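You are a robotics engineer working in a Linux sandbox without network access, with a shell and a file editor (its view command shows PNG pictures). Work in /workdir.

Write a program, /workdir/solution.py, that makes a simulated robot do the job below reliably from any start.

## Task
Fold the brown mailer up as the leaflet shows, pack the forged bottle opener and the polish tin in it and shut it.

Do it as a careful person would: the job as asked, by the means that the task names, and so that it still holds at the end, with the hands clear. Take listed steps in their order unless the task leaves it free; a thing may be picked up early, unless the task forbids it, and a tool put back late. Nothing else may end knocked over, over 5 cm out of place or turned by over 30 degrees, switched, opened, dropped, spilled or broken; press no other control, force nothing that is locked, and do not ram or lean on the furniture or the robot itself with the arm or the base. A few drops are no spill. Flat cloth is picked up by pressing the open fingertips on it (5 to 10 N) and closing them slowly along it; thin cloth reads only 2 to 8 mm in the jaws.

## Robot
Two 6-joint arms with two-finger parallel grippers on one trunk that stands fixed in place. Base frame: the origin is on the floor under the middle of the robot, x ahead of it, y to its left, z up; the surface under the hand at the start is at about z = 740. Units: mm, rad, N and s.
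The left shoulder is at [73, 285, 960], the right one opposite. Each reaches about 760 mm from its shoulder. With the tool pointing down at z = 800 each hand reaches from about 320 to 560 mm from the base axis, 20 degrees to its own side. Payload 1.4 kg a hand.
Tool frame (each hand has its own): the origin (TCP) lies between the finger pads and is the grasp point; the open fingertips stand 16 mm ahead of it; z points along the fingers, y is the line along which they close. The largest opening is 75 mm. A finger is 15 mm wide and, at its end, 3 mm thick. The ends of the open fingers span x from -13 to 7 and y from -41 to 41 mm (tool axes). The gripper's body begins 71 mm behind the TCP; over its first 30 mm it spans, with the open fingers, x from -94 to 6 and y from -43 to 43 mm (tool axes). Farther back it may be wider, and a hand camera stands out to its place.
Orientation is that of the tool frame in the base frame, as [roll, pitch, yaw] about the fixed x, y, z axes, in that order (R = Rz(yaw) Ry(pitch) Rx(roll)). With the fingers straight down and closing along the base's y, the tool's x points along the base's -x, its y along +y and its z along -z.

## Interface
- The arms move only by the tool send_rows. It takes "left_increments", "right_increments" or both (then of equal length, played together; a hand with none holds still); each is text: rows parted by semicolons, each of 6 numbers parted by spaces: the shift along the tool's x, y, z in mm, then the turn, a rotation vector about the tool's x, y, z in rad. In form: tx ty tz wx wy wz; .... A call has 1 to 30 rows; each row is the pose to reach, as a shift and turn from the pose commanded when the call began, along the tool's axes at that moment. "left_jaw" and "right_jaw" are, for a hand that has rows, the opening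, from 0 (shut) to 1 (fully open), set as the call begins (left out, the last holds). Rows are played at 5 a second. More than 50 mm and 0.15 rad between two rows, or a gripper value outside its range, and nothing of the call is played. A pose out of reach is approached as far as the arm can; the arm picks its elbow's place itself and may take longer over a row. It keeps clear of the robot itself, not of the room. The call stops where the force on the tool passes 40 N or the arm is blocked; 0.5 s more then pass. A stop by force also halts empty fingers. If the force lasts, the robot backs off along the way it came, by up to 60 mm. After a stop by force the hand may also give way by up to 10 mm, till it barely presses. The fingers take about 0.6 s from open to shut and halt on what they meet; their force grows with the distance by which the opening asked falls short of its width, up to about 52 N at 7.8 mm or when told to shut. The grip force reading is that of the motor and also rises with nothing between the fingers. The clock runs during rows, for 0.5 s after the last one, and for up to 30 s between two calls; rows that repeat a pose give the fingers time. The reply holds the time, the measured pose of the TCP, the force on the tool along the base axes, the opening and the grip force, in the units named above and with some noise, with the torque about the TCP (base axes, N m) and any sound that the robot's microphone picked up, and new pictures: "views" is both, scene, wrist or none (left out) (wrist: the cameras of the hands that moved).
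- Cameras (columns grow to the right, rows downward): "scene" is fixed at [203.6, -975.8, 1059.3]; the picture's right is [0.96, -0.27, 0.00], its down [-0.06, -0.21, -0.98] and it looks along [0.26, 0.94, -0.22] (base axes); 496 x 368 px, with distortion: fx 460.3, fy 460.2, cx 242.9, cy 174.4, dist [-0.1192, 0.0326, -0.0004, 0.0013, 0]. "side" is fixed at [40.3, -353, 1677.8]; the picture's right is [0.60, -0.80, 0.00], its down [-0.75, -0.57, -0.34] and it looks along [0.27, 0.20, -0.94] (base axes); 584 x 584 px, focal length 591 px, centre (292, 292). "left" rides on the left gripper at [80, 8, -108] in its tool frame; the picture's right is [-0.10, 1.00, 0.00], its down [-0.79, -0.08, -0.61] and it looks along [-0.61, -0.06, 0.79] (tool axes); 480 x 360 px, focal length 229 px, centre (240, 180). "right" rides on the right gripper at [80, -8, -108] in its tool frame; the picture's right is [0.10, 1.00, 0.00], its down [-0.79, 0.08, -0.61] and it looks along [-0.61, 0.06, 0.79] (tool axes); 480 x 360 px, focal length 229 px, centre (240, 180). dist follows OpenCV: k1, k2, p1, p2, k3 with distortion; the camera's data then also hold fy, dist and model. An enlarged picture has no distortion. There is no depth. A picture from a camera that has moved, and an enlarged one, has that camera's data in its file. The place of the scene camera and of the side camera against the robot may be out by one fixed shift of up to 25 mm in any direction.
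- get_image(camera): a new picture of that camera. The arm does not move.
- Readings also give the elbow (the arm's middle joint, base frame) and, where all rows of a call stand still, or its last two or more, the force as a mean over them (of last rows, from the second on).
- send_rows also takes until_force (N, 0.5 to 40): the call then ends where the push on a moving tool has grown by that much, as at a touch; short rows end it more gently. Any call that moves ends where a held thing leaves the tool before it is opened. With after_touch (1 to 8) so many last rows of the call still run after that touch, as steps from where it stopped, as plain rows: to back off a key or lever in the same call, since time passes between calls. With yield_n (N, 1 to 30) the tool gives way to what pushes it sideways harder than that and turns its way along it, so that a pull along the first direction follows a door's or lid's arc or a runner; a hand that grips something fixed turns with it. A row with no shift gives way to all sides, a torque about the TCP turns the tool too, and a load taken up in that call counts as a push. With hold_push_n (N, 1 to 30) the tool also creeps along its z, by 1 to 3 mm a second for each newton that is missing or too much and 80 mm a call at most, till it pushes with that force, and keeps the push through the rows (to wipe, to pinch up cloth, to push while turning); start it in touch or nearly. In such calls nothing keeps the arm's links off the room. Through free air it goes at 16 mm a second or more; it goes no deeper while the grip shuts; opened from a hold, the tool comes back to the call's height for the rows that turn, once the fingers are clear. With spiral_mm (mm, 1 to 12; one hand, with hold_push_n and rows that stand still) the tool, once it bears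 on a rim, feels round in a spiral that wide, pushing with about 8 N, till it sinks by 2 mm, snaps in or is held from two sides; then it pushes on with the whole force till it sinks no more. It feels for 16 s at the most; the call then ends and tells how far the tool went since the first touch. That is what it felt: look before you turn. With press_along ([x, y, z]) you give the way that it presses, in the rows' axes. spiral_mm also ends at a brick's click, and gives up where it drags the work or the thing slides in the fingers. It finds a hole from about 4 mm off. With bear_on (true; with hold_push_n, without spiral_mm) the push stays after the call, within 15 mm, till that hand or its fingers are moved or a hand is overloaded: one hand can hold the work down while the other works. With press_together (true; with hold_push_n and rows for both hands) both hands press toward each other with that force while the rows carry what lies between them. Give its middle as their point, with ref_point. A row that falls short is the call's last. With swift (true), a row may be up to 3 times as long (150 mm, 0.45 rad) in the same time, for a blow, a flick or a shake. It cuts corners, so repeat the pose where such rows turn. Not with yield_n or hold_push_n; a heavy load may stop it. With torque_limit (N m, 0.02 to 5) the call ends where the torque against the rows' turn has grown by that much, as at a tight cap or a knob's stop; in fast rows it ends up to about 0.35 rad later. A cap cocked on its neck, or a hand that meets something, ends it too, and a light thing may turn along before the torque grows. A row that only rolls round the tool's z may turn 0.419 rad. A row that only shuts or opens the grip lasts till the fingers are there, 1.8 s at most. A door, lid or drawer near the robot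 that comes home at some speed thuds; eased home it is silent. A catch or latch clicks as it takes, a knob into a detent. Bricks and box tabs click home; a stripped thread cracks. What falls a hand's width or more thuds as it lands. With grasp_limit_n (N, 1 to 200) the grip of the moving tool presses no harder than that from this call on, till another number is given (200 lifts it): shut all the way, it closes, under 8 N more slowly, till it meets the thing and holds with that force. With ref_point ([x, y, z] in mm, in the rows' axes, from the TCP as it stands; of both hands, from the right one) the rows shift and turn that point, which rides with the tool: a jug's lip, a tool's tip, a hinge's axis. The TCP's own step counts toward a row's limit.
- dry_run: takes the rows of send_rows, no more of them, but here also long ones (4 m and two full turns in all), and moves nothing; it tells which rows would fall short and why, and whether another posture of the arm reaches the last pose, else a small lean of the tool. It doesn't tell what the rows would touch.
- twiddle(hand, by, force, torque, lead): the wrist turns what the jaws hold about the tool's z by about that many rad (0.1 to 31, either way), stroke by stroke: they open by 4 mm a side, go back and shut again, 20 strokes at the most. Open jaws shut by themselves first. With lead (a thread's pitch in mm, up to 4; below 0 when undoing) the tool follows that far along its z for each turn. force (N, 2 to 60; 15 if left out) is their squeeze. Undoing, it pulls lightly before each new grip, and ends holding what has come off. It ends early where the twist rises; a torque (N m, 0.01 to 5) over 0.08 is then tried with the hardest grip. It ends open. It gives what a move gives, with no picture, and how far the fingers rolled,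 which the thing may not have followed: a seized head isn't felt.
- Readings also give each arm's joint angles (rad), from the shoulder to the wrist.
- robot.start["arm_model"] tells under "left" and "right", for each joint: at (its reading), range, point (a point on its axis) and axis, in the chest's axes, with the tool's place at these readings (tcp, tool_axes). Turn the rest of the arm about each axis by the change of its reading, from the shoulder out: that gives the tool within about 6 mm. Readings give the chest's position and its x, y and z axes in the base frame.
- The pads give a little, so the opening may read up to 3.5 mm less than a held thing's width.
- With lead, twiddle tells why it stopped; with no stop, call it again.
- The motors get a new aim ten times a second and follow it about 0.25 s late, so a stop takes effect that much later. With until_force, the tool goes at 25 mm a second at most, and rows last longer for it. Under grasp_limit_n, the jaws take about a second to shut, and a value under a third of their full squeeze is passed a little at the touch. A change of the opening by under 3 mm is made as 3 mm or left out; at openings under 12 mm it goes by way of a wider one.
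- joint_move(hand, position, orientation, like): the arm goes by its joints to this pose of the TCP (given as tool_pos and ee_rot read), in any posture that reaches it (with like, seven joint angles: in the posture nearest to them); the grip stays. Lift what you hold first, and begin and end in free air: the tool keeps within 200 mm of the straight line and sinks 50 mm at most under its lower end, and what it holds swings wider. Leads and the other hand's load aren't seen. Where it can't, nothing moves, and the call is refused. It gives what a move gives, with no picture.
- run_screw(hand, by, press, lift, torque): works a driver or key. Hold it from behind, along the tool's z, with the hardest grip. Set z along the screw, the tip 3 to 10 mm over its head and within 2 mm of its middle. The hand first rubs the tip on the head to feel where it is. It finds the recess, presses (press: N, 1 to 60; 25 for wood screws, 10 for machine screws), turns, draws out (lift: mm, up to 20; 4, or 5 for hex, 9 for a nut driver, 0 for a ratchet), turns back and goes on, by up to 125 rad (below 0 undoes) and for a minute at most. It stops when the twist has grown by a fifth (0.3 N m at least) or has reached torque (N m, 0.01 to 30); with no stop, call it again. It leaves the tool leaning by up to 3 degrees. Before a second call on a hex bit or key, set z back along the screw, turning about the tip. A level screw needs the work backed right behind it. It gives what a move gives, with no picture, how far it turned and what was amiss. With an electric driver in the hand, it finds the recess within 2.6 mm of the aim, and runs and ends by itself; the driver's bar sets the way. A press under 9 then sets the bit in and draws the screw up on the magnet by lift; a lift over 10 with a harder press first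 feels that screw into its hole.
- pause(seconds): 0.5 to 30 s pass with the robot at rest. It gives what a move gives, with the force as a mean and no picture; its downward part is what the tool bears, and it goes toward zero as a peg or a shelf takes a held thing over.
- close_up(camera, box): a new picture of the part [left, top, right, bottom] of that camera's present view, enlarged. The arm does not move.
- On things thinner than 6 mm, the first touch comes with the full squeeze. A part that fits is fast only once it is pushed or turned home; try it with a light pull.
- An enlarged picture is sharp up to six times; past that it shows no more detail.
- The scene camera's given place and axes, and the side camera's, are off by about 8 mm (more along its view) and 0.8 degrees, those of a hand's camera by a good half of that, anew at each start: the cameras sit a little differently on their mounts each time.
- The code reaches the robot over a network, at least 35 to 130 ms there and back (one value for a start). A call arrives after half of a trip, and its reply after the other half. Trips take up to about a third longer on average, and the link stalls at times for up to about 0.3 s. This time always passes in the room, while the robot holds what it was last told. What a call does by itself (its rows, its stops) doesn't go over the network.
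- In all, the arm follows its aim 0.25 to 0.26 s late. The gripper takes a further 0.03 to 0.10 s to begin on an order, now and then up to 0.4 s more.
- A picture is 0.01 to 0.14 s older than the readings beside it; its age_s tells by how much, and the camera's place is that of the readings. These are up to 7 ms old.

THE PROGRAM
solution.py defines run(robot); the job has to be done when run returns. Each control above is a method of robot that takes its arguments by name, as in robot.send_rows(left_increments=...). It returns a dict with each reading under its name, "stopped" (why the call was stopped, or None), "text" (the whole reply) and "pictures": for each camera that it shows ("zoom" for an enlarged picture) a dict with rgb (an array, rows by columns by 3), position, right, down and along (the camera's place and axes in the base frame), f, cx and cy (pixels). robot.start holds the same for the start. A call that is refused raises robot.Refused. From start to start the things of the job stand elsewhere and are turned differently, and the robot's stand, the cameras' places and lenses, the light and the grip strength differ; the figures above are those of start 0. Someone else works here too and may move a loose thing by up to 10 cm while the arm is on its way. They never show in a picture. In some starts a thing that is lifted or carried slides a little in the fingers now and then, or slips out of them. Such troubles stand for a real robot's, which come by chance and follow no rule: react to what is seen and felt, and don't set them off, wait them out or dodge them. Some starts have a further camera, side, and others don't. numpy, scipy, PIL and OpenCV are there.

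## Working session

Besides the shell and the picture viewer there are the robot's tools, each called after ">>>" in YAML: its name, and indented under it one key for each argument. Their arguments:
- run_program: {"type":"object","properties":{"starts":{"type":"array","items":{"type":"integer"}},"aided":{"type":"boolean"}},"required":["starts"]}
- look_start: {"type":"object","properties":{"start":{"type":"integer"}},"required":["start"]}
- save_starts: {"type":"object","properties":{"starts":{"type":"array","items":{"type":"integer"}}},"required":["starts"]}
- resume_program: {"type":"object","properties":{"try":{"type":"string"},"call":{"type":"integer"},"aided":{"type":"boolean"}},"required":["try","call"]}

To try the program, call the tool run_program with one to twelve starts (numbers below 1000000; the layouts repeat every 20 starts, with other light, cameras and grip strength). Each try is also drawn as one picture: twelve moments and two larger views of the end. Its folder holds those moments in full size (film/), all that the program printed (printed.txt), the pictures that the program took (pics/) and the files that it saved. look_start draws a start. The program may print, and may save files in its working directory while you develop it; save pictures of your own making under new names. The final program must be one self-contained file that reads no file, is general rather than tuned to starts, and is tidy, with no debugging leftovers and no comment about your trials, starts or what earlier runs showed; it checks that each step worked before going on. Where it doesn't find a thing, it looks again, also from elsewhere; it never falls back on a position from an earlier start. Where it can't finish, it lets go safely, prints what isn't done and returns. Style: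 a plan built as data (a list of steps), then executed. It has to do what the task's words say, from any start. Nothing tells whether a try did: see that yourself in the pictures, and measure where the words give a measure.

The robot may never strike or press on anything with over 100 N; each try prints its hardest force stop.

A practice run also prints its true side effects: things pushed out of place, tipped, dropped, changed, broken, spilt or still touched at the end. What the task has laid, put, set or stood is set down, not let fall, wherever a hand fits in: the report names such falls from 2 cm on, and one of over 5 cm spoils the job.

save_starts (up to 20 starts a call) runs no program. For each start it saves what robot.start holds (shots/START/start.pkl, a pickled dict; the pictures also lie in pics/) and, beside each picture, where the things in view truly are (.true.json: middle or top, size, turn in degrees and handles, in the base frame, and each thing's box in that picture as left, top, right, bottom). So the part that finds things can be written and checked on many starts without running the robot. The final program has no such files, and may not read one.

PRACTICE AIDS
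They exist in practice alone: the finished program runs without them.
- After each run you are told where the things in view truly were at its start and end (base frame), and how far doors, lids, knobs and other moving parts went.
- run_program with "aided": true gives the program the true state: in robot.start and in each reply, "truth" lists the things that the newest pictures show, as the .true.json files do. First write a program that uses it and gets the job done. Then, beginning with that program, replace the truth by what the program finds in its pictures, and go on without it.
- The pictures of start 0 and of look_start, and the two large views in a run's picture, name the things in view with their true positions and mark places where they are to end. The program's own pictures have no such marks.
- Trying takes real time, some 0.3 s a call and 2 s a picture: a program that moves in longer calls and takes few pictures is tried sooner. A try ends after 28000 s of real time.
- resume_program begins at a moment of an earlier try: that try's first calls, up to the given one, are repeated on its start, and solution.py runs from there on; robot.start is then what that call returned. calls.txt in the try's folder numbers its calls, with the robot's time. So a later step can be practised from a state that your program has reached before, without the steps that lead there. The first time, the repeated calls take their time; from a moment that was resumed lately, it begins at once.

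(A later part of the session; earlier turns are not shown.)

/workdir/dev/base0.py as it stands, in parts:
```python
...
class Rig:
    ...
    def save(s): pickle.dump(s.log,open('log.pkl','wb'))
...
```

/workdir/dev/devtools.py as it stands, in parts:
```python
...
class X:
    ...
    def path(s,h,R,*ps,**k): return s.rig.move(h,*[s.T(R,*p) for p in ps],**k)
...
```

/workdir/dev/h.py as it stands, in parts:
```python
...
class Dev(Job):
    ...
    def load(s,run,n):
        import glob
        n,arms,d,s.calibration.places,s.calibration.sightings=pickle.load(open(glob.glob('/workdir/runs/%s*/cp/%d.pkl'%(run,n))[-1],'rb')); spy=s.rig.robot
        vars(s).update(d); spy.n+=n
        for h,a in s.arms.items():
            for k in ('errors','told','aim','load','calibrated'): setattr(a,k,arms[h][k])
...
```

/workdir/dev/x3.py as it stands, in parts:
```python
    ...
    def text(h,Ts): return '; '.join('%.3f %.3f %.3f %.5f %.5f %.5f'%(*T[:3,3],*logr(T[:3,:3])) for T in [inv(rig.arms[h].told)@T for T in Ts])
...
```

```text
truly, at the start (base frame, mm): brown mailer middle [508.0, 122.0, 741.0], turned 79.0 degrees; forged bottle opener middle [523.0, -261.0, 750.0], turned -133.0 degrees; brown mailer inside top [504.0, 123.0, 743.0], turned 79.0 degrees; polish tin middle [617.0, 431.0, 750.0], turned -136.0 degrees; brown mailer lid middle [347.0, 154.0, 741.0], turned to -0.0 degrees (shut 90.0, open 0.0); brown mailer right lid wing middle [366.0, 258.0, 741.0], turned to 0.0 degrees (shut 90.0, open 0.0); brown mailer tuck flap middle [271.0, 169.0, 741.0], turned to -0.0 degrees (shut 90.0, open 0.0); brown mailer back wall middle [427.0, 138.0, 741.0], turned to -0.0 degrees (shut 90.0, open 0.0); brown mailer right back ear middle [451.0, 255.0, 741.0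], turned to 0.0 degrees (shut 90.0, open 0.0); brown mailer left lid wing middle [325.0, 50.0, 741.0], turned to 0.0 degrees (shut 90.0, open 0.0); brown mailer left back ear middle [405.0, 21.0, 741.0], turned to 0.0 degrees (shut 90.0, open 0.0); brown mailer right outer wall middle [532.0, 245.0, 741.0], turned to -0.0 degrees (shut 90.0, open 0.0); brown mailer right wall top middle [538.0, 274.0, 741.0], turned to 0.0 degrees (shut 90.0, open 0.0); brown mailer right inner wall middle [544.0, 303.0, 741.0], turned to 0.0 degrees (shut 90.0, open 0.0); brown mailer left outer wall middle [484.0, 0.0, 741.0], turned to -0.0 degrees (shut 90.0, open 0.0); brown mailer front wall middle [590.0, 106.0, 741.0], turned to 0.0 degrees (shut 90.0, open 0.0)
truly, at the end (base frame, mm): brown mailer middle [376.0, -21.0, 741.0], turned -91.0 degrees; forged bottle opener middle [392.0, -23.0, 753.0], turned -90.0 degrees; brown mailer inside top [380.0, -22.0, 743.0], turned -91.0 degrees; polish tin middle [352.0, -20.0, 753.0], turned -156.0 degrees; brown mailer right wall top middle [374.0, -117.0, 795.0], turned to 88.9 degrees (shut 90.0, open 0.0); brown mailer left wall top middle [378.0, 74.0, 794.0], turned to 92.4 degrees (shut 90.0, open 0.0); brown mailer left front ear middle [346.0, 74.0, 767.0], turned to 89.5 degrees (shut 90.0, open 0.0); brown mailer right front ear middle [342.0, -116.0, 767.0], turned to 89.5 degrees (shut 90.0, open 0.0); brown mailer right outer wall middle [374.0, -120.0, 768.0], turned to 89.5 degrees (shut 90.0, open 0.0); brown mailer left outer wall middle [378.0, 77.0, 768.0], turned to 89.5 degrees (shut 90.0, open 0.0); brown mailer right lid wing middle [374.0, -109.0, 773.0], turned to 89.2 degrees (shut 90.0, open 0.0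); brown mailer left lid wing middle [378.0, 65.0, 773.0], turned to 90.5 degrees (shut 90.0, open 0.0); brown mailer right inner wall middle [374.0, -113.0, 769.0], turned to 90.3 degrees (shut 90.0, open 0.0); brown mailer left inner wall middle [378.0, 70.0, 768.0], turned to 86.8 degrees (shut 90.0, open 0.0); brown mailer right back ear middle [405.0, -117.0, 766.0], turned to 89.5 degrees (shut 90.0, open 0.0); brown mailer left back ear middle [409.0, 73.0, 766.0], turned to 89.5 degrees (shut 90.0, open 0.0)
truly, parts that move: brown mailer lid turns from 90 (shut) to 0 (open) degrees: -0 at the start, -3.1 to 91 on the way, 91 at the end; brown mailer right lid wing turns from 90 (shut) to 0 (open) degrees: 0 at the start, -0.1 to 150.5 on the way, 89.2 at the end; brown mailer tuck flap turns from 90 (shut) to 0 (open) degrees: -0 at the start, -1.4 to 140.3 on the way, 88.5 at the end; brown mailer back wall turns from 90 (shut) to 0 (open) degrees: -0 at the start, -0.2 to 91.5 on the way, 91.4 at the end; brown mailer right back ear turns from 90 (shut) to 0 (open) degrees: 0 at the start, 0 to 152.7 on the way, 89.5 at the end; brown mailer left lid wing turns from 90 (shut) to 0 (open) degrees: 0 at the start, -0.1 to 152.6 on the way, 90.5 at the end; brown mailer left back ear turns from 90 (shut) to 0 (open) degrees: 0 at the start, -0.1 to 153.1 on the way, 89.5 at the end; brown mailer right outer wall turns from 90 (shut) to 0 (open) degrees: -0 at the start, -0.1 to 90.5 on the way, 89.5 at the end
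The mailer is folded, packed and shut.

start 73313: the program ran to its end; ended at 1088 s after 463 calls; force stops 0; side effects: none; picture: runs/100_start73313/film.png
truly, at the start (base frame, mm): brown mailer middle [419.0, 140.0, 741.0], turned -122.0 degrees; forged bottle opener middle [497.0, -238.0, 750.0], turned -73.0 degrees; brown mailer inside top [423.0, 138.0, 743.0], turned -122.0 degrees; polish tin middle [622.0, 399.0, 750.0], turned 5.0 degrees; brown mailer left front ear middle [413.0, 284.0, 741.0], turned to -0.0 degrees (shut 90.0, open 0.0); brown mailer left inner wall middle [516.0, 296.0, 741.0], turned to 0.0 degrees (shut 90.0, open 0.0); brown mailer right inner wall middle [323.0, -17.0, 741.0], turned to 0.0 degrees (shut 90.0, open 0.0)
truly, at the end (base frame, mm): brown mailer middle [390.0, -1.0, 741.0], turned -89.0 degrees; forged bottle opener middle [411.0, 3.0, 753.0], turned 91.0 degrees; brown mailer inside top [394.0, -1.0, 743.0], turned -89.0 degrees; polish tin middle [369.0, 0.0, 753.0], turned -15.0 degrees; brown mailer right wall top middle [392.0, -97.0, 794.0], turned to 92.4 degrees (shut 90.0, open 0.0); brown mailer left wall top middle [389.0, 94.0, 794.0], turned to 92.2 degrees (shut 90.0, open 0.0); brown mailer right front ear middle [360.0, -97.0, 767.0], turned to 89.5 degrees (shut 90.0, open 0.0); brown mailer left front ear middle [357.0, 93.0, 767.0], turned to 89.5 degrees (shut 90.0, open 0.0); brown mailer right outer wall middle [392.0, -100.0, 768.0], turned to 89.5 degrees (shut 90.0, open 0.0); brown mailer left outer wall middle [389.0, 97.0, 768.0], turned to 89.5 degrees (shut 90.0, open 0.0); brown mailer right lid wing middle [392.0, -88.0, 773.0], turned to 89.6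 degrees (shut 90.0, open 0.0); brown mailer right inner wall middle [392.0, -93.0, 768.0], turned to 86.8 degrees (shut 90.0, open 0.0); brown mailer left lid wing middle [389.0, 86.0, 773.0], turned to 90.4 degrees (shut 90.0, open 0.0); brown mailer left inner wall middle [389.0, 90.0, 768.0], turned to 87.0 degrees (shut 90.0, open 0.0); brown mailer right back ear middle [423.0, -96.0, 766.0], turned to 89.5 degrees (shut 90.0, open 0.0); brown mailer left back ear middle [420.0, 94.0, 766.0], turned to 89.5 degrees (shut 90.0, open 0.0)
truly, parts that move: brown mailer left front ear turns from 90 (shut) to 0 (open) degrees: -0 at the start, -10.1 to 149.9 on the way, 89.5 at the end; brown mailer left inner wall turns from 90 (shut) to 0 (open) degrees: 0 at the start, 0 to 109.7 on the way, 87 at the end; brown mailer right inner wall turns from 90 (shut) to 0 (open) degrees: 0 at the start, 0 to 108.9 on the way, 86.8 at the end; brown mailer front wall turns from 90 (shut) to 0 (open) degrees: 0 at the start, 0 to 141.1 on the way, 89 at the end; brown mailer right front ear turns from 90 (shut) to 0 (open) degrees: -0 at the start, -10.1 to 149.4 on the way, 89.5 at the end; brown mailer left outer wall turns from 90 (shut) to 0 (open) degrees: -0 at the start, -0.2 to 90.5 on the way, 89.5 at the end; brown mailer right outer wall turns from 90 (shut) to 0 (open) degrees: -0 at the start, -0.1 to 90.5 on the way, 89.5 at the end; brown mailer left wall top turns from 90 (shut) to 0 (open) degrees: 0 at the start, -0.3 to 98.4 on the way, 92.2 at the end
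The mailer is folded, packed and shut.

start 550018: the program ran to its end; ended at 1045 s after 435 calls; force stops 0; side effects: none; picture: runs/100_start550018/film.png
truly, at the start (base frame, mm): brown mailer middle [315.0, 104.0, 741.0], turned -107.0 degrees; forged bottle opener middle [204.0, -232.0, 750.0], turned -86.0 degrees; brown mailer inside top [319.0, 103.0, 743.0], turned -107.0 degrees; polish tin middle [509.0, 340.0, 750.0], turned -7.0 degrees; brown mailer right wall top middle [270.0, -44.0, 741.0], turned to 0.0 degrees (shut 90.0, open 0.0); brown mailer right inner wall middle [262.0, -72.0, 741.0], turned to 0.0 degrees (shut 90.0, open 0.0); brown mailer right outer wall middle [279.0, -16.0, 741.0], turned to -0.0 degrees (shut 90.0, open 0.0); brown mailer left inner wall middle [368.0, 280.0, 741.0], turned to 0.0 degrees (shut 90.0, open 0.0); brown mailer left wall top middle [360.0, 252.0, 741.0], turned to 0.0 degrees (shut 90.0, open 0.0); brown mailer right back ear middle [359.0, -34.0, 741.0], turned to 0.0 degrees (shut 90.0, open 0.0); brown mailer right front ear middle [202.0, 13.0, 741.0], turned to -0.0 degrees (shut 90.0, open 0.0); brown mailer left outer wall middle [351.0, 223.0, 741.0], turned to -0.0 degrees (shut 90.0, open 0.0); brown mailer left front ear middle [272.0, 242.0, 741.0], turned to -0.0 degrees (shut 90.0, open 0.0); brown mailer left back ear middle [428.0, 195.0, 741.0], turned to 0.0 degrees (shut 90.0, open 0.0); brown mailer right lid wing middle [443.0, -46.0, 741.0], turned to 0.0 degrees (shut 90.0, open 0.0); brown mailer back wall middle [395.0, 80.0, 741.0], turned to -0.0 degrees (shut 90.0, open 0.0)
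truly, at the end (base frame, mm): brown mailer middle [377.0, -11.0, 741.0], turned -94.0 degrees; forged bottle opener middle [396.0, -8.0, 753.0], turned 86.0 degrees; polish tin middle [356.0, -10.0, 753.0], turned -11.0 degrees; brown mailer right wall top middle [371.0, -106.0, 794.0], turned to 92.3 degrees (shut 90.0, open 0.0); brown mailer left wall top middle [383.0, 84.0, 794.0], turned to 92.4 degrees (shut 90.0, open 0.0); brown mailer left front ear middle [351.0, 86.0, 767.0], turned to 89.5 degrees (shut 90.0, open 0.0); brown mailer right front ear middle [339.0, -104.0, 767.0], turned to 89.5 degrees (shut 90.0, open 0.0); brown mailer right outer wall middle [371.0, -110.0, 768.0], turned to 89.5 degrees (shut 90.0, open 0.0); brown mailer left outer wall middle [384.0, 87.0, 768.0], turned to 89.5 degrees (shut 90.0, open 0.0); brown mailer right lid wing middle [372.0, -98.0, 773.0], turned to 91.6 degrees (shut 90.0, open 0.0); brown mailer right inner wall middle [372.0, -103.0, 768.0], turned to 86.9 degrees (shut 90.0, open 0.0); brown mailer left lid wing middle [383.0, 75.0, 773.0], turned to 90.5 degrees (shut 90.0, open 0.0); brown mailer left inner wall middle [383.0, 80.0, 768.0], turned to 86.8 degrees (shut 90.0, open 0.0); brown mailer right back ear middle [402.0, -108.0, 766.0], turned to 89.5 degrees (shut 90.0, open 0.0); brown mailer left back ear middle [415.0, 81.0, 766.0], turned to 89.5 degrees (shut 90.0, open 0.0); brown mailer lid middle [378.0, -11.0, 792.0], turned to 91.1 degrees (shut 90.0, open 0.0)
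truly, parts that move: brown mailer right wall top turns from 90 (shut) to 0 (open) degrees: 0 at the start, -0.1 to 99.3 on the way, 92.3 at the end; brown mailer right inner wall turns from 90 (shut) to 0 (open) degrees: 0 at the start, -0.8 to 110.1 on the way, 86.9 at the end; brown mailer right outer wall turns from 90 (shut) to 0 (open) degrees: -0 at the start, -0.2 to 90.5 on the way, 89.5 at the end; brown mailer left inner wall turns from 90 (shut) to 0 (open) degrees: 0 at the start, -0.4 to 105.8 on the way, 86.8 at the end; brown mailer left wall top turns from 90 (shut) to 0 (open) degrees: 0 at the start, -0.4 to 98.5 on the way, 92.4 at the end; brown mailer right back ear turns from 90 (shut) to 0 (open) degrees: 0 at the start, 0 to 153.4 on the way, 89.5 at the end; brown mailer right front ear turns from 90 (shut) to 0 (open) degrees: -0 at the start, -11.4 to 149.8 on the way, 89.5 at the end; brown mailer left outer wall turns from 90 (shut) to 0 (open) degrees: -0 at the start, -0.2 to 90.5 on the way, 89.5 at the end
The mailer is folded, packed and shut.

start 908019: the program ran to its end; ended at 1034 s after 447 calls; force stops 0; side effects: none; picture: runs/100_start908019/film.png
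truly, at the start (base frame, mm): brown mailer middle [286.0, -59.0, 741.0], turned -116.0 degrees; forged bottle opener middle [241.0, -283.0, 750.0], turned 164.0 degrees; brown mailer inside top [289.0, -61.0, 743.0], turned -116.0 degrees; polish tin middle [398.0, 396.0, 750.0], turned 135.0 degrees; brown mailer right back ear middle [307.0, -203.0, 741.0], turned to 0.0 degrees (shut 90.0, open 0.0); brown mailer back wall middle [360.0, -96.0, 741.0], turned to -0.0 degrees (shut 90.0, open 0.0); brown mailer right outer wall middle [231.0, -172.0, 741.0], turned to -0.0 degrees (shut 90.0, open 0.0); brown mailer right wall top middle [218.0, -199.0, 741.0], turned to 0.0 degrees (shut 90.0, open 0.0); brown mailer right lid wing middle [388.0, -227.0, 741.0], turned to 0.0 degrees (shut 90.0, open 0.0); brown mailer right inner wall middle [205.0, -225.0, 741.0], turned to 0.0 degrees (shut 90.0, open 0.0); brown mailer lid middle [434.0, -131.0, 741.0], turned to -0.0 degrees (shut 90.0, open 0.0); brown mailer right front ear middle [160.0, -131.0, 741.0], turned to -0.0 degrees (shut 90.0, open 0.0); brown mailer front wall middle [211.0, -23.0, 741.0], turned to 0.0 degrees (shut 90.0, open 0.0); brown mailer left back ear middle [411.0, 13.0, 741.0], turned to 0.0 degrees (shut 90.0, open 0.0); brown mailer left outer wall middle [340.0, 53.0, 741.0], turned to 0.0 degrees (shut 90.0, open 0.0); brown mailer tuck flap middle [504.0, -165.0, 741.0], turned to -0.0 degrees (shut 90.0, open 0.0)
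truly, at the end (base frame, mm): brown mailer middle [391.0, -11.0, 741.0], turned -91.0 degrees; forged bottle opener middle [405.0, -12.0, 753.0], turned -90.0 degrees; brown mailer inside top [395.0, -11.0, 743.0], turned -91.0 degrees; polish tin middle [366.0, -8.0, 753.0], turned 115.0 degrees; brown mailer left wall top middle [392.0, 84.0, 794.0], turned to 91.0 degrees (shut 90.0, open 0.0); brown mailer right wall top middle [389.0, -106.0, 794.0], turned to 92.4 degrees (shut 90.0, open 0.0); brown mailer left front ear middle [359.0, 84.0, 767.0], turned to 89.5 degrees (shut 90.0, open 0.0); brown mailer right front ear middle [357.0, -106.0, 767.0], turned to 89.5 degrees (shut 90.0, open 0.0); brown mailer left outer wall middle [392.0, 87.0, 768.0], turned to 89.5 degrees (shut 90.0, open 0.0); brown mailer right outer wall middle [389.0, -110.0, 768.0], turned to 89.5 degrees (shut 90.0, open 0.0); brown mailer left lid wing middle [391.0, 75.0, 773.0], turned to 91.6 degrees (shut 90.0, open 0.0); brown mailer left inner wall middle [392.0, 80.0, 768.0], turned to 88.2 degrees (shut 90.0, open 0.0); brown mailer right lid wing middle [389.0, -98.0, 773.0], turned to 89.9 degrees (shut 90.0, open 0.0); brown mailer right inner wall middle [390.0, -102.0, 768.0], turned to 86.8 degrees (shut 90.0, open 0.0); brown mailer left back ear middle [423.0, 84.0, 766.0], turned to 89.5 degrees (shut 90.0, open 0.0); brown mailer right back ear middle [421.0, -106.0, 766.0], turned to 89.5 degrees (shut 90.0, open 0.0)
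truly, parts that move: brown mailer right back ear turns from 90 (shut) to 0 (open) degrees: 0 at the start, -0.1 to 154.9 on the way, 89.5 at the end; brown mailer back wall turns from 90 (shut) to 0 (open) degrees: -0 at the start, -0.1 to 91.5 on the way, 91.4 at the end; brown mailer right outer wall turns from 90 (shut) to 0 (open) degrees: -0 at the start, -0.1 to 90.5 on the way, 89.5 at the end; brown mailer right wall top turns from 90 (shut) to 0 (open) degrees: 0 at the start, -0.2 to 99.2 on the way, 92.4 at the end; brown mailer right lid wing turns from 90 (shut) to 0 (open) degrees: 0 at the start, 0 to 151.8 on the way, 89.9 at the end; brown mailer right inner wall turns from 90 (shut) to 0 (open) degrees: 0 at the start, -0.4 to 107.6 on the way, 86.8 at the end; brown mailer lid turns from 90 (shut) to 0 (open) degrees: -0 at the start, -3.4 to 91 on the way, 91 at the end; brown mailer right front ear turns from 90 (shut) to 0 (open) degrees: -0 at the start, -7.7 to 150 on the way, 89.5 at the end
The mailer is folded, packed and shut.
```

```bash
cd /workdir && cat > w/endsheet2.py <<'EOF'
import sys, glob, os
from PIL import Image, ImageDraw
run=sys.argv[1]; starts=sys.argv[2].split(','); out=sys.argv[3]
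W,H=330,270
sheet=Image.new('RGB',(W*4,H*((len(starts)+1)//2)))
for r,k in enumerate(starts):
    d=f'runs/{run}_start{k}'
    nums=sorted({int(os.path.basename(p).split('_')[0]) for p in glob.glob(d+'/pics/*.png')})
    both=[n for n in nums if os.path.exists(f'{d}/pics/{n:03d}_left.png') and os.path.exists(f'{d}/pics/{n:03d}_right.png')]
    for c,p in enumerate([f'{d}/pics/{both[-3]:03d}_left.png',f'{d}/pics/{both[-1]:03d}_left.png']):
        im=Image.open(p).convert('RGB').crop((150,35,348,197)).resize((W,H),Image.LANCZOS)
        if c==0: im=im.point(lambda v:int(255*(v/255)**0.65))
        ImageDraw.Draw(im).text((3,3),f'{k} {os.path.basename(p)}',fill=(255,255,0))
        sheet.paste(im,((c+2*(r%2))*W,(r//2)*H))
sheet.save(out)
EOF
python3 w/endsheet2.py 100 72,73,74,75,76,77 w/end_d.png; python3 w/endsheet2.py 100 78,79,41206,73313,550018,908019 w/end_e.png
head -3 runs/099_start64/calls.txt; grep -h -v -E "^[0-9]+ [0-9.]+ s [a-z_]+$" runs/099_start*/calls.txt runs/100_start*/calls.txt | cut -c1-160 | sed -E 's/^[0-9]+ [0-9.]+ s //' | sed -E 's/row [0-9]+/row N/g' | sort | uniq -c | sort -rn | head -20
```

```text
1 2.8 s send_rows
2 5.5 s send_rows
3 8.3 s send_rows
```

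View /workdir/w/end_d.png

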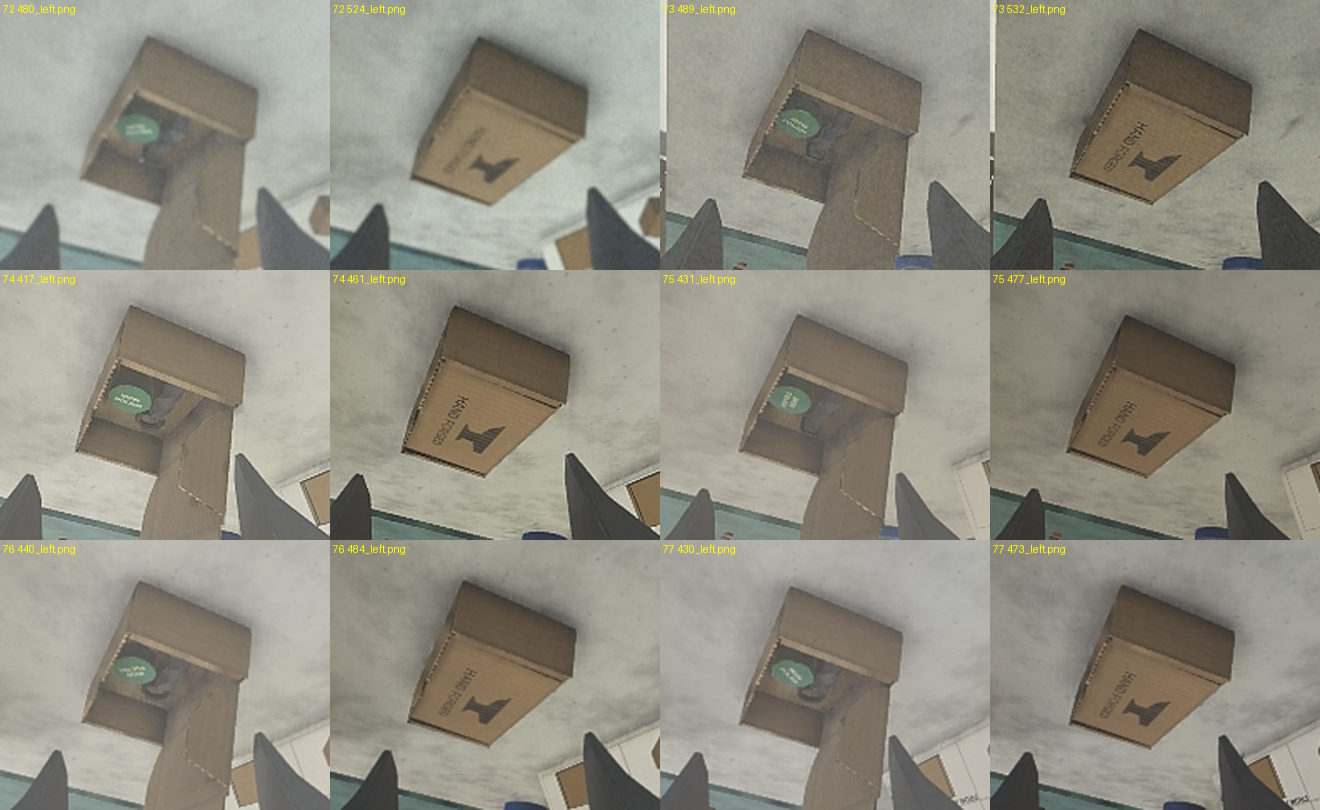

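View /workdir/w/end_e.png

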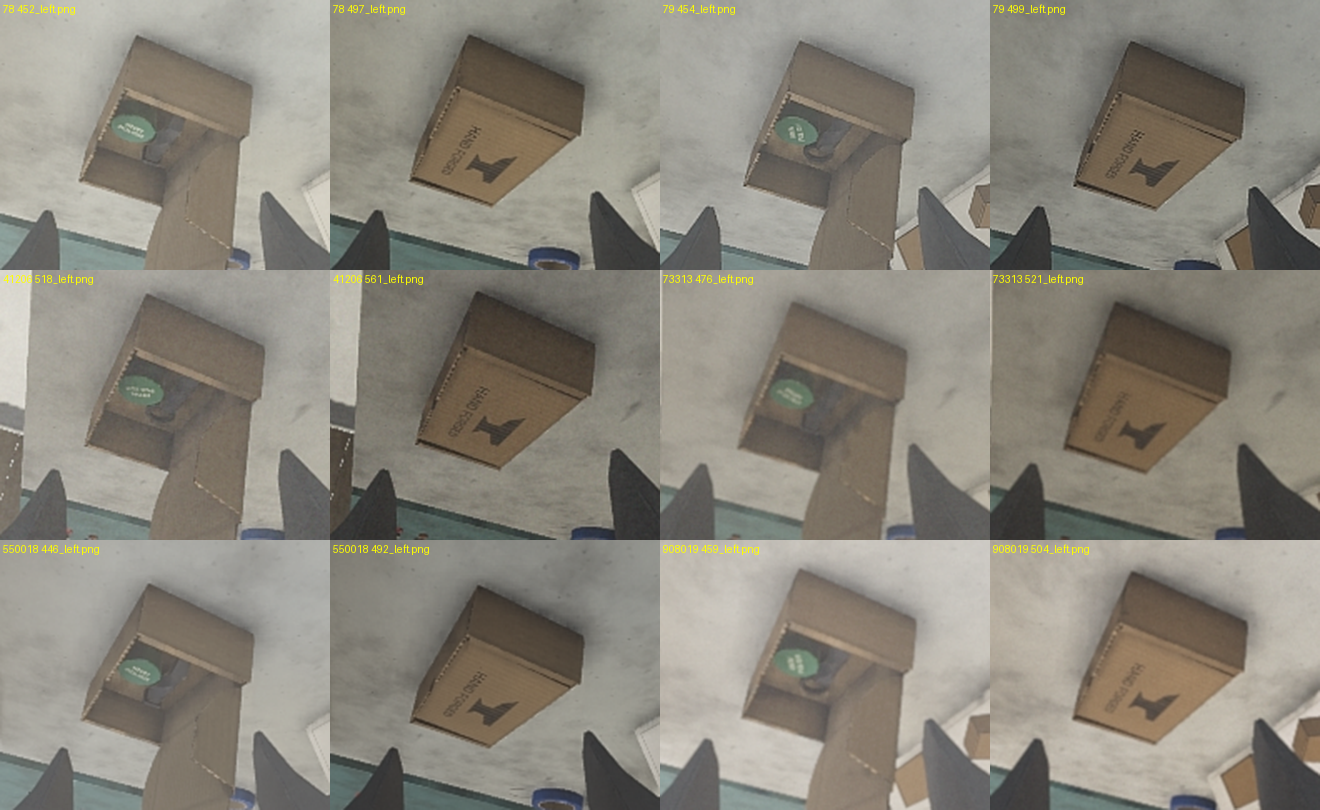

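```bash
cd /workdir && cmp solution.py runs/100_start72/solution.py && cmp solution.py runs/099_start60/solution.py && echo same; grep -n "is not in the hand" solution.py; ls runs/099_start64/pics | grep png | tail -22 | tr '\n' ' '; echo; sed -n '1935,2047p' solution.py
```

```text
same
1369:        raise Failed(f'the {name} is not in the hand')
381_left.png 381_right.png 389_left.png 389_right.png 390_right.png 409_left.png 409_right.png 411_right.png 413_left.png 430_left.png 430_right.png 432_left.png 433_left.png 451_left.png 451_right.png 453_left.png 468_left.png 468_right.png 482_left.png 482_right.png 512_left.png 512_right.png 
        job.move('left', goal, jaw=width, step=8, rest=2)
        return goal, width

    clasp(clasp_lid(job), 124, 0, 4)
    clasp(12, 130, 1, 3)
    for lid, tuck in ((35, 132), (55, 134), (67, 132), (75, 116)):
        goal, width = clasp(lid, tuck, 1.5, 1.5)
    if job.arms['left'].lag()[2] < -18:
        raise Failed('the lid does not go in')
    job.fly('left', backed(on_lid(70, 0, 15), 60), hand='right')
    job.move('left', hold=[on_lid(70, 0, 15), on_lid(74), on_lid(78, 5)], step=8, rest=2)
    job.move('left', moved(goal, NO_PUSH), jaw=width + 10, rest=3)
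    job.move('left', backed(goal, 70), step=10, rest=0)
    job.move('left', hold=[on_lid(90, 6), on_lid(90, 14)], step=6, rest=3)
    job.stand_by('left', rest=0)
    job.rig.wait(30)
    job.move('left', hold=[on_lid(90, 2), on_lid(90, 0, 60)], step=10)
    job.angles.update(lid=90, tuck=90)


# ---------------------------------------------------------------- the plan

# A step is tried until it is done, each time after the steps that it needs. A look follows, for which the hinges
# name the folds that the step may have changed.
Step = namedtuple('Step', 'name action args done needs hinges tries', defaults=[(), None, 4])


def folded(*hinges, least):
    return lambda job: sum(job.angles[name] for name in hinges) >= least


def build_plan():
    plan = [Step('find the blank', calibrate, (), lambda job: len(job.calibration.places) > 0)]
    found = [Step(f'find the {name}', locate, (name,), lambda job, n=name: n in job.things or n in job.done, tries=8)
             for name in WARES]
    aside = [Step(f'put the {name} aside', park, (name,), lambda job, n=name: is_parked(job, n), [step], tries=8)
             for name, step in zip(WARES, found)]
    ready = [*found, *aside, Step('draw the mailer to its working place', bring_home, (), is_home, aside, (), 16)]

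    def add(name, action, args, done, hinges, needs=()):
        plan.append(Step(name, action, args, done, [*ready, *needs], hinges))
        return plan[-1]

    add('learn the arms at the working place', calibrate, (), lambda job: len(job.calibration.places) > 1, None)
    for side in HANDS:
        flap = (side + ' rim', side + ' inner')
        lift = add(f'lift the {side} side flap', lift_side_flap, (side,), folded(*flap, least=13), flap)
        add(f'crease the {side} rim', crease_rim, (side,),
            lambda job, f=flap: f[0] in job.done and folded(*f, least=27)(job), flap, [lift])
    for side in HANDS:
        ear = (side + ' back ear',)
        lift = add(f'lift the {side} back ear', lift_back_ear, (side,), folded(*ear, least=13), ear)
        add(f'fold the {side} back ear', crease_back_ear, (side,), folded(*ear, least=82), ear, [lift])
    ready.append(add('raise the back wall', raise_back, (),
                     lambda job: job.angles['back'] - job.angles['floor'] > 30, ('back',)))
    add('raise the front wall', crease_front, (), folded('front', least=74), ('front', 'back'))
    for side in HANDS:
        ear = (side + ' front ear',)
        add(f'fold the {side} front ear', crease_front_ear, (side,), folded(*ear, least=76), ear)
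    for side, action in zip(HANDS, (roll_first_side, roll_second_side)):
        wall = ('back', side + ' outer', side + ' rim', side + ' inner')
        rolled = add(f'roll the {side} wall in', action, (), folded(wall[1], least=70), wall)
        add(f'press the {side} wall home', seat, (side,),
            lambda job, s=side: s + ' wall' in job.done and s + ' outer' in job.locked, wall, [rolled])
    for name in WARES:
        add(f'pack the {name}', pack, (name,), lambda job, n=name: n in job.done, ())
    for side in HANDS:
        wing = side + ' wing'
        add(f'fold the {side} wing', crease_wing, (side,), folded(wing, least=77), (wing, 'lid', 'tuck'))
    add('tuck the lid in', shut, (), folded('lid', least=81), ('lid', 'tuck'))
    return plan


def succeeds(job, name, action, *args):
    """Runs an action. If it goes wrong, says so and draws the hands back."""
    try:
        action(job, *args)
    except (Failed, job.rig.robot.Refused) as trouble:
        print(f'Could not {name} at this attempt: {trouble}')
        job.let_go()
        return False
    return True


def carry_out(job, step):
    while not step.done(job):
        need = next((need for need in step.needs if not need.done(job)), None)
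        if need:
            carry_out(job, need)
            continue
        job.attempt = job.tries[step.name]
        job.tries[step.name] += 1
        if job.attempt >= step.tries:
            raise Failed(f'could not {step.name}')
        succeeds(job, step.name, step.action, *step.args)
        if step.hinges is not None and not succeeds(job, 'look at the mailer', Job.look, step.hinges):
            job.look(step.hinges)
    del job.tries[step.name]


def execute(job, plan):
    for i, step in enumerate(plan):
        try:
            carry_out(job, step)
        except (Failed, job.rig.robot.Refused) as trouble:
            job.let_go()
            print(f'Gave up: {trouble}. Not done:', '; '.join(left.name for left in plan[i:]))
            return
    print('The mailer is folded, packed and shut.')


def run(robot):
    execute(Job(robot), build_plan())
```

```bash
cd /workdir && sed -n '1340,1425p' solution.py; python3 - <<'EOF'
from PIL import Image, ImageDraw
d='runs/099_start64/pics/'
n=['409_left','413_left','430_left','432_left','433_left','451_left']
S=Image.new('RGB',(1440,720))
for i,k in enumerate(n):
    im=Image.open(d+k+'.png').convert('RGB'); ImageDraw.Draw(im).text((3,3),k,fill=(255,255,0)); S.paste(im,(i%3*480,i//3*360))
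S.save('w/tin64.png')
EOF
```

```text
    """The grip and the low way by which a ware gets to a free place from which it can be packed, or part of the way."""
    ware, (x, y, yaw) = WARES[name], place_of(lies)
    arm = job.arms[ware.hand]
    takes = [R for along, across in GRIP_LEANS for R in grips(job, name, lies, lean(along, across, 0))][:8]
    spots = [np.array([px, py * SIDE[ware.hand]]) for px, py in PARKING if px > job.front + 80]
    places = [on_table(*spot, yaw + turn) for spot in spots for turn in (0, 40, -40, 80, -80)]
    free = (place for room in (62, 48) for place in places if np.abs(twist(inv(lies) @ place)).max() > 25
            and not in_the_way(job, name, place, room) and packing_way(job, name, place))
    nearer = (on_table(*((x, y) + 90 * unit(spot - (x, y))), yaw) for spot in spots)
    nearer = (place for place in nearer if room_from(name, place, apply(job.box, FLAT_POINTS)) > 35)
    for place in chained(free, nearer) if takes else ():
        for R in takes:
            R_end = place[:3, :3] @ lies[:3, :3].T @ R
            way = can_take(arm, R_end, place[:2, 3]) and route(arm, R, lies[:3, 3], R_end, place[:3, 3])
            if way:
                return R, way
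    return None


def is_parked(job, name):
    lies = job.things.get(name)
    if name in job.done:
        return True
    return lies is not None and not in_the_way(job, name, lies) and bool(packing_way(job, name, lies))


def check_held(job, name):
    if abs(job.arms[WARES[name].hand].width - WARES[name].width) > 8:
        job.carrying = None
        raise Failed(f'the {name} is not in the hand')


def pick_up(job, name, plan_way):
    """Hovers over a ware till it is seen where it was thought to be, takes it and carries it along the planned way."""
    ware, rig = WARES[name], job.rig
    hand, opening = ware.hand, min(75, ware.width + 30)
    for _ in range(4):
        lies = job.things[name]
        planned = plan_way(job, name, lies)
        if not planned:
            raise Failed(f'the {name} cannot be taken where it lies')
        rig.fly({hand: hover(planned[0], lies[:2, 3])}, {hand: 75}, rest=2, look=True, grasp_limit_n=200)
        found = [T for T in find_ware(name, rig.views()[0], job.arms[hand].camera())
                 if np.linalg.norm(T[:2, 3] - lies[:2, 3]) < 150]
        if not found:
            locate(job, name)
            continue
        job.things[name] = found[0]
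        turn = wrap(place_of(found[0])[2] - place_of(lies)[2], 180) if name == 'opener' else 0
        start, R, way = found[0][:2, 3], rz(turn) @ planned[0], planned[1]
        if np.linalg.norm(start - lies[:2, 3]) < 20 and abs(turn) < 12 and can_grip(job.arms[hand], R, start):
            break
    else:
        raise Failed(f'the {name} is not where it was seen')
    rig.move({hand: [grip_at(R, start, 35)]}, {hand: opening}, rest=0)
    rig.move({hand: [grip_at(R, start, 8, opening)]}, step=15, rest=0)
    rig.bear({hand: grip_at(R, start, -1.5, opening)[0]}, 8)
    rig.move({hand: [grip_at(R, start, 0, opening)]}, rest=0)
    for width in (ware.width + 19, ware.width + 9):
        rig.move({hand: [(grip_at(R, start, 0, width)[0], -UP)]}, {hand: width}, rest=2)
    rig.move({hand: [grip_at(R, start, 0, ware.width)]}, {hand: 0}, rest=6, grasp_limit_n=30)
    rig.still_jaws(hand)
    del job.things[name]
    check_held(job, name)
    job.carrying = hand
    rig.move({hand: [grip_at(R, start, LOW_CARRY)]}, step=10, rest=0)
    rig.move({hand: way[1:]}, rest=0)
    check_held(job, name)
    return way[-1][0][:3, :3]


def set_down(job, name, R, place, height):
    hand, rig = WARES[name].hand, job.rig
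    width = WARES[name].width
    rig.move({hand: [grip_at(R, place, height + 12, width)]}, step=12, rest=0)
    rig.bear({hand: grip_at(R, place, height, width)[0]}, 3, 6)
    rig.move({hand: [grip_at(R, place, height, width)]}, rest=0)
    check_held(job, name)
    job.carrying = None
    rig.move({hand: [grip_at(R, place, height + 1, width + 10)]}, {hand: width + 10}, rest=4, grasp_limit_n=200)
    rig.move({hand: [backed(grip_at(R, place, height), 35), shift(z=height) @ hover(R, place)]}, step=15, rest=0)


def park(job, name):
    """Puts a ware aside, out of the way of the folding."""
    arm = job.arms[WARES[name].hand]
```

View /workdir/w/tin64.png

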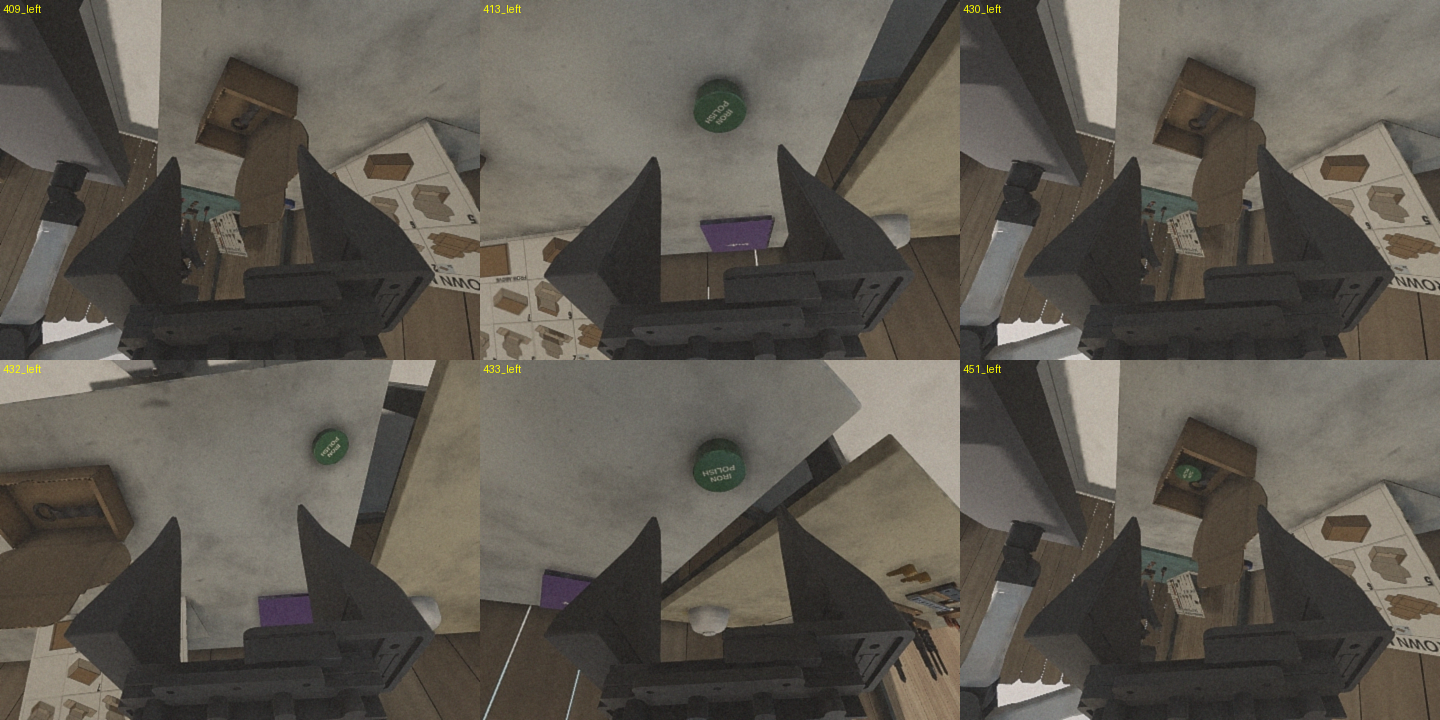

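```bash
cd /workdir && cat runs/099_start64/pics/413_left.json | head -c 600; echo; awk '{d=$2-p; p=$2; if ($1>=354 && $1<=402) printf "%s:%s(%.1f) ", $1, substr($4,1,4), d}' runs/099_start64/calls.txt; echo; python3 - <<'EOF'
import json
for k in ('413','432','433'):
    j=json.load(open(f'/workdir/runs/099_start64/pics/{k}_left.json')); print(k,{a:j[a] for a in j if a in('position','t','time','along')})
EOF
sed -n '/    def let_go/,/^    def /p' solution.py
```

```text
{"position": [246.2, 375.3, 924.4], "right": [0.0316, 0.9993, -0.0185], "down": [0.5246, -0.0008, 0.8514], "along": [0.8508, -0.0366, -0.5242], "f": 229.4, "cx": 240.0, "cy": 180.0, "age_s": 0.036}
354:send(1.0) 355:send(1.5) 356:send(2.2) 357:send(2.8) 358:send(1.1) 359:send(2.8) 360:send(2.4) 361:send(3.4) 362:send(1.2) 363:send(0.9) 364:send(1.4) 365:send(1.0) 366:send(1.2) 367:send(1.3) 368:send(2.0) 369:paus(1.1) 370:paus(1.0) 371:send(1.4) 372:send(1.5) 373:send(1.4) 374:send(1.4) 375:send(1.8) 376:send(2.1) 377:send(3.2) 378:send(1.1) 379:send(3.1) 380:send(2.6) 381:send(1.3) 382:send(0.9) 383:send(1.4) 384:send(1.0) 385:send(1.1) 386:send(1.4) 387:send(2.0) 388:paus(1.0) 389:send(1.0) 390:send(3.0) 391:send(2.8) 392:send(1.5) 393:send(1.4) 394:send(1.2) 395:send(0.9) 396:send(1.8) 397:send(2.2) 398:send(3.4) 399:send(1.0) 400:send(2.8) 401:send(2.4) 402:send(1.9) 
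413 {'position': [246.2, 375.3, 924.4], 'along': [0.8508, -0.0366, -0.5242]}
432 {'position': [219.6, 297.4, 1108.5], 'along': [0.6113, -0.038, -0.7904]}
433 {'position': [224.1, 336.8, 927.9], 'along': [0.6667, 0.5149, -0.5389]}
    def let_go(self):
        """Sets down what is carried, eases off, opens the jaws a little and draws both hands back and up."""
        def attempt(hand, goal, jaw=None, **options):
            try:
                self.rig.move({hand: [goal(self.arms[hand].tool())]}, jaw and {hand: jaw}, step=12, rest=3, **options)
            except (Failed, self.rig.robot.Refused):
                return False
            return True

        if self.carrying:
            attempt(self.carrying, lambda T: shift(z=TABLE_Z + 4 - apply(T, (0, 0, TIP))[2]) @ T, until_force=10)
            self.carrying = None
        for hand, arm in self.arms.items():
            arm.trim = np.zeros(3)
            attempt(hand, lambda T: T)
            attempt(hand, lambda T: T, min(75, arm.width + 10), grasp_limit_n=200)
        for hand in sorted(HANDS, key=lambda h: -self.arms[h].tool()[2, 3]):
            if self.arms[hand].tool()[2, 3] < TABLE_Z + 200:
                attempt(hand, lambda T: T @ shift(z=-35))
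                if not attempt(hand, lambda T: shift(y=25 * SIDE[hand], z=50) @ T):
                    attempt(hand, lambda T: shift(y=50 * SIDE[hand]) @ T)

    def press(self, side, hold, hand=None):
```

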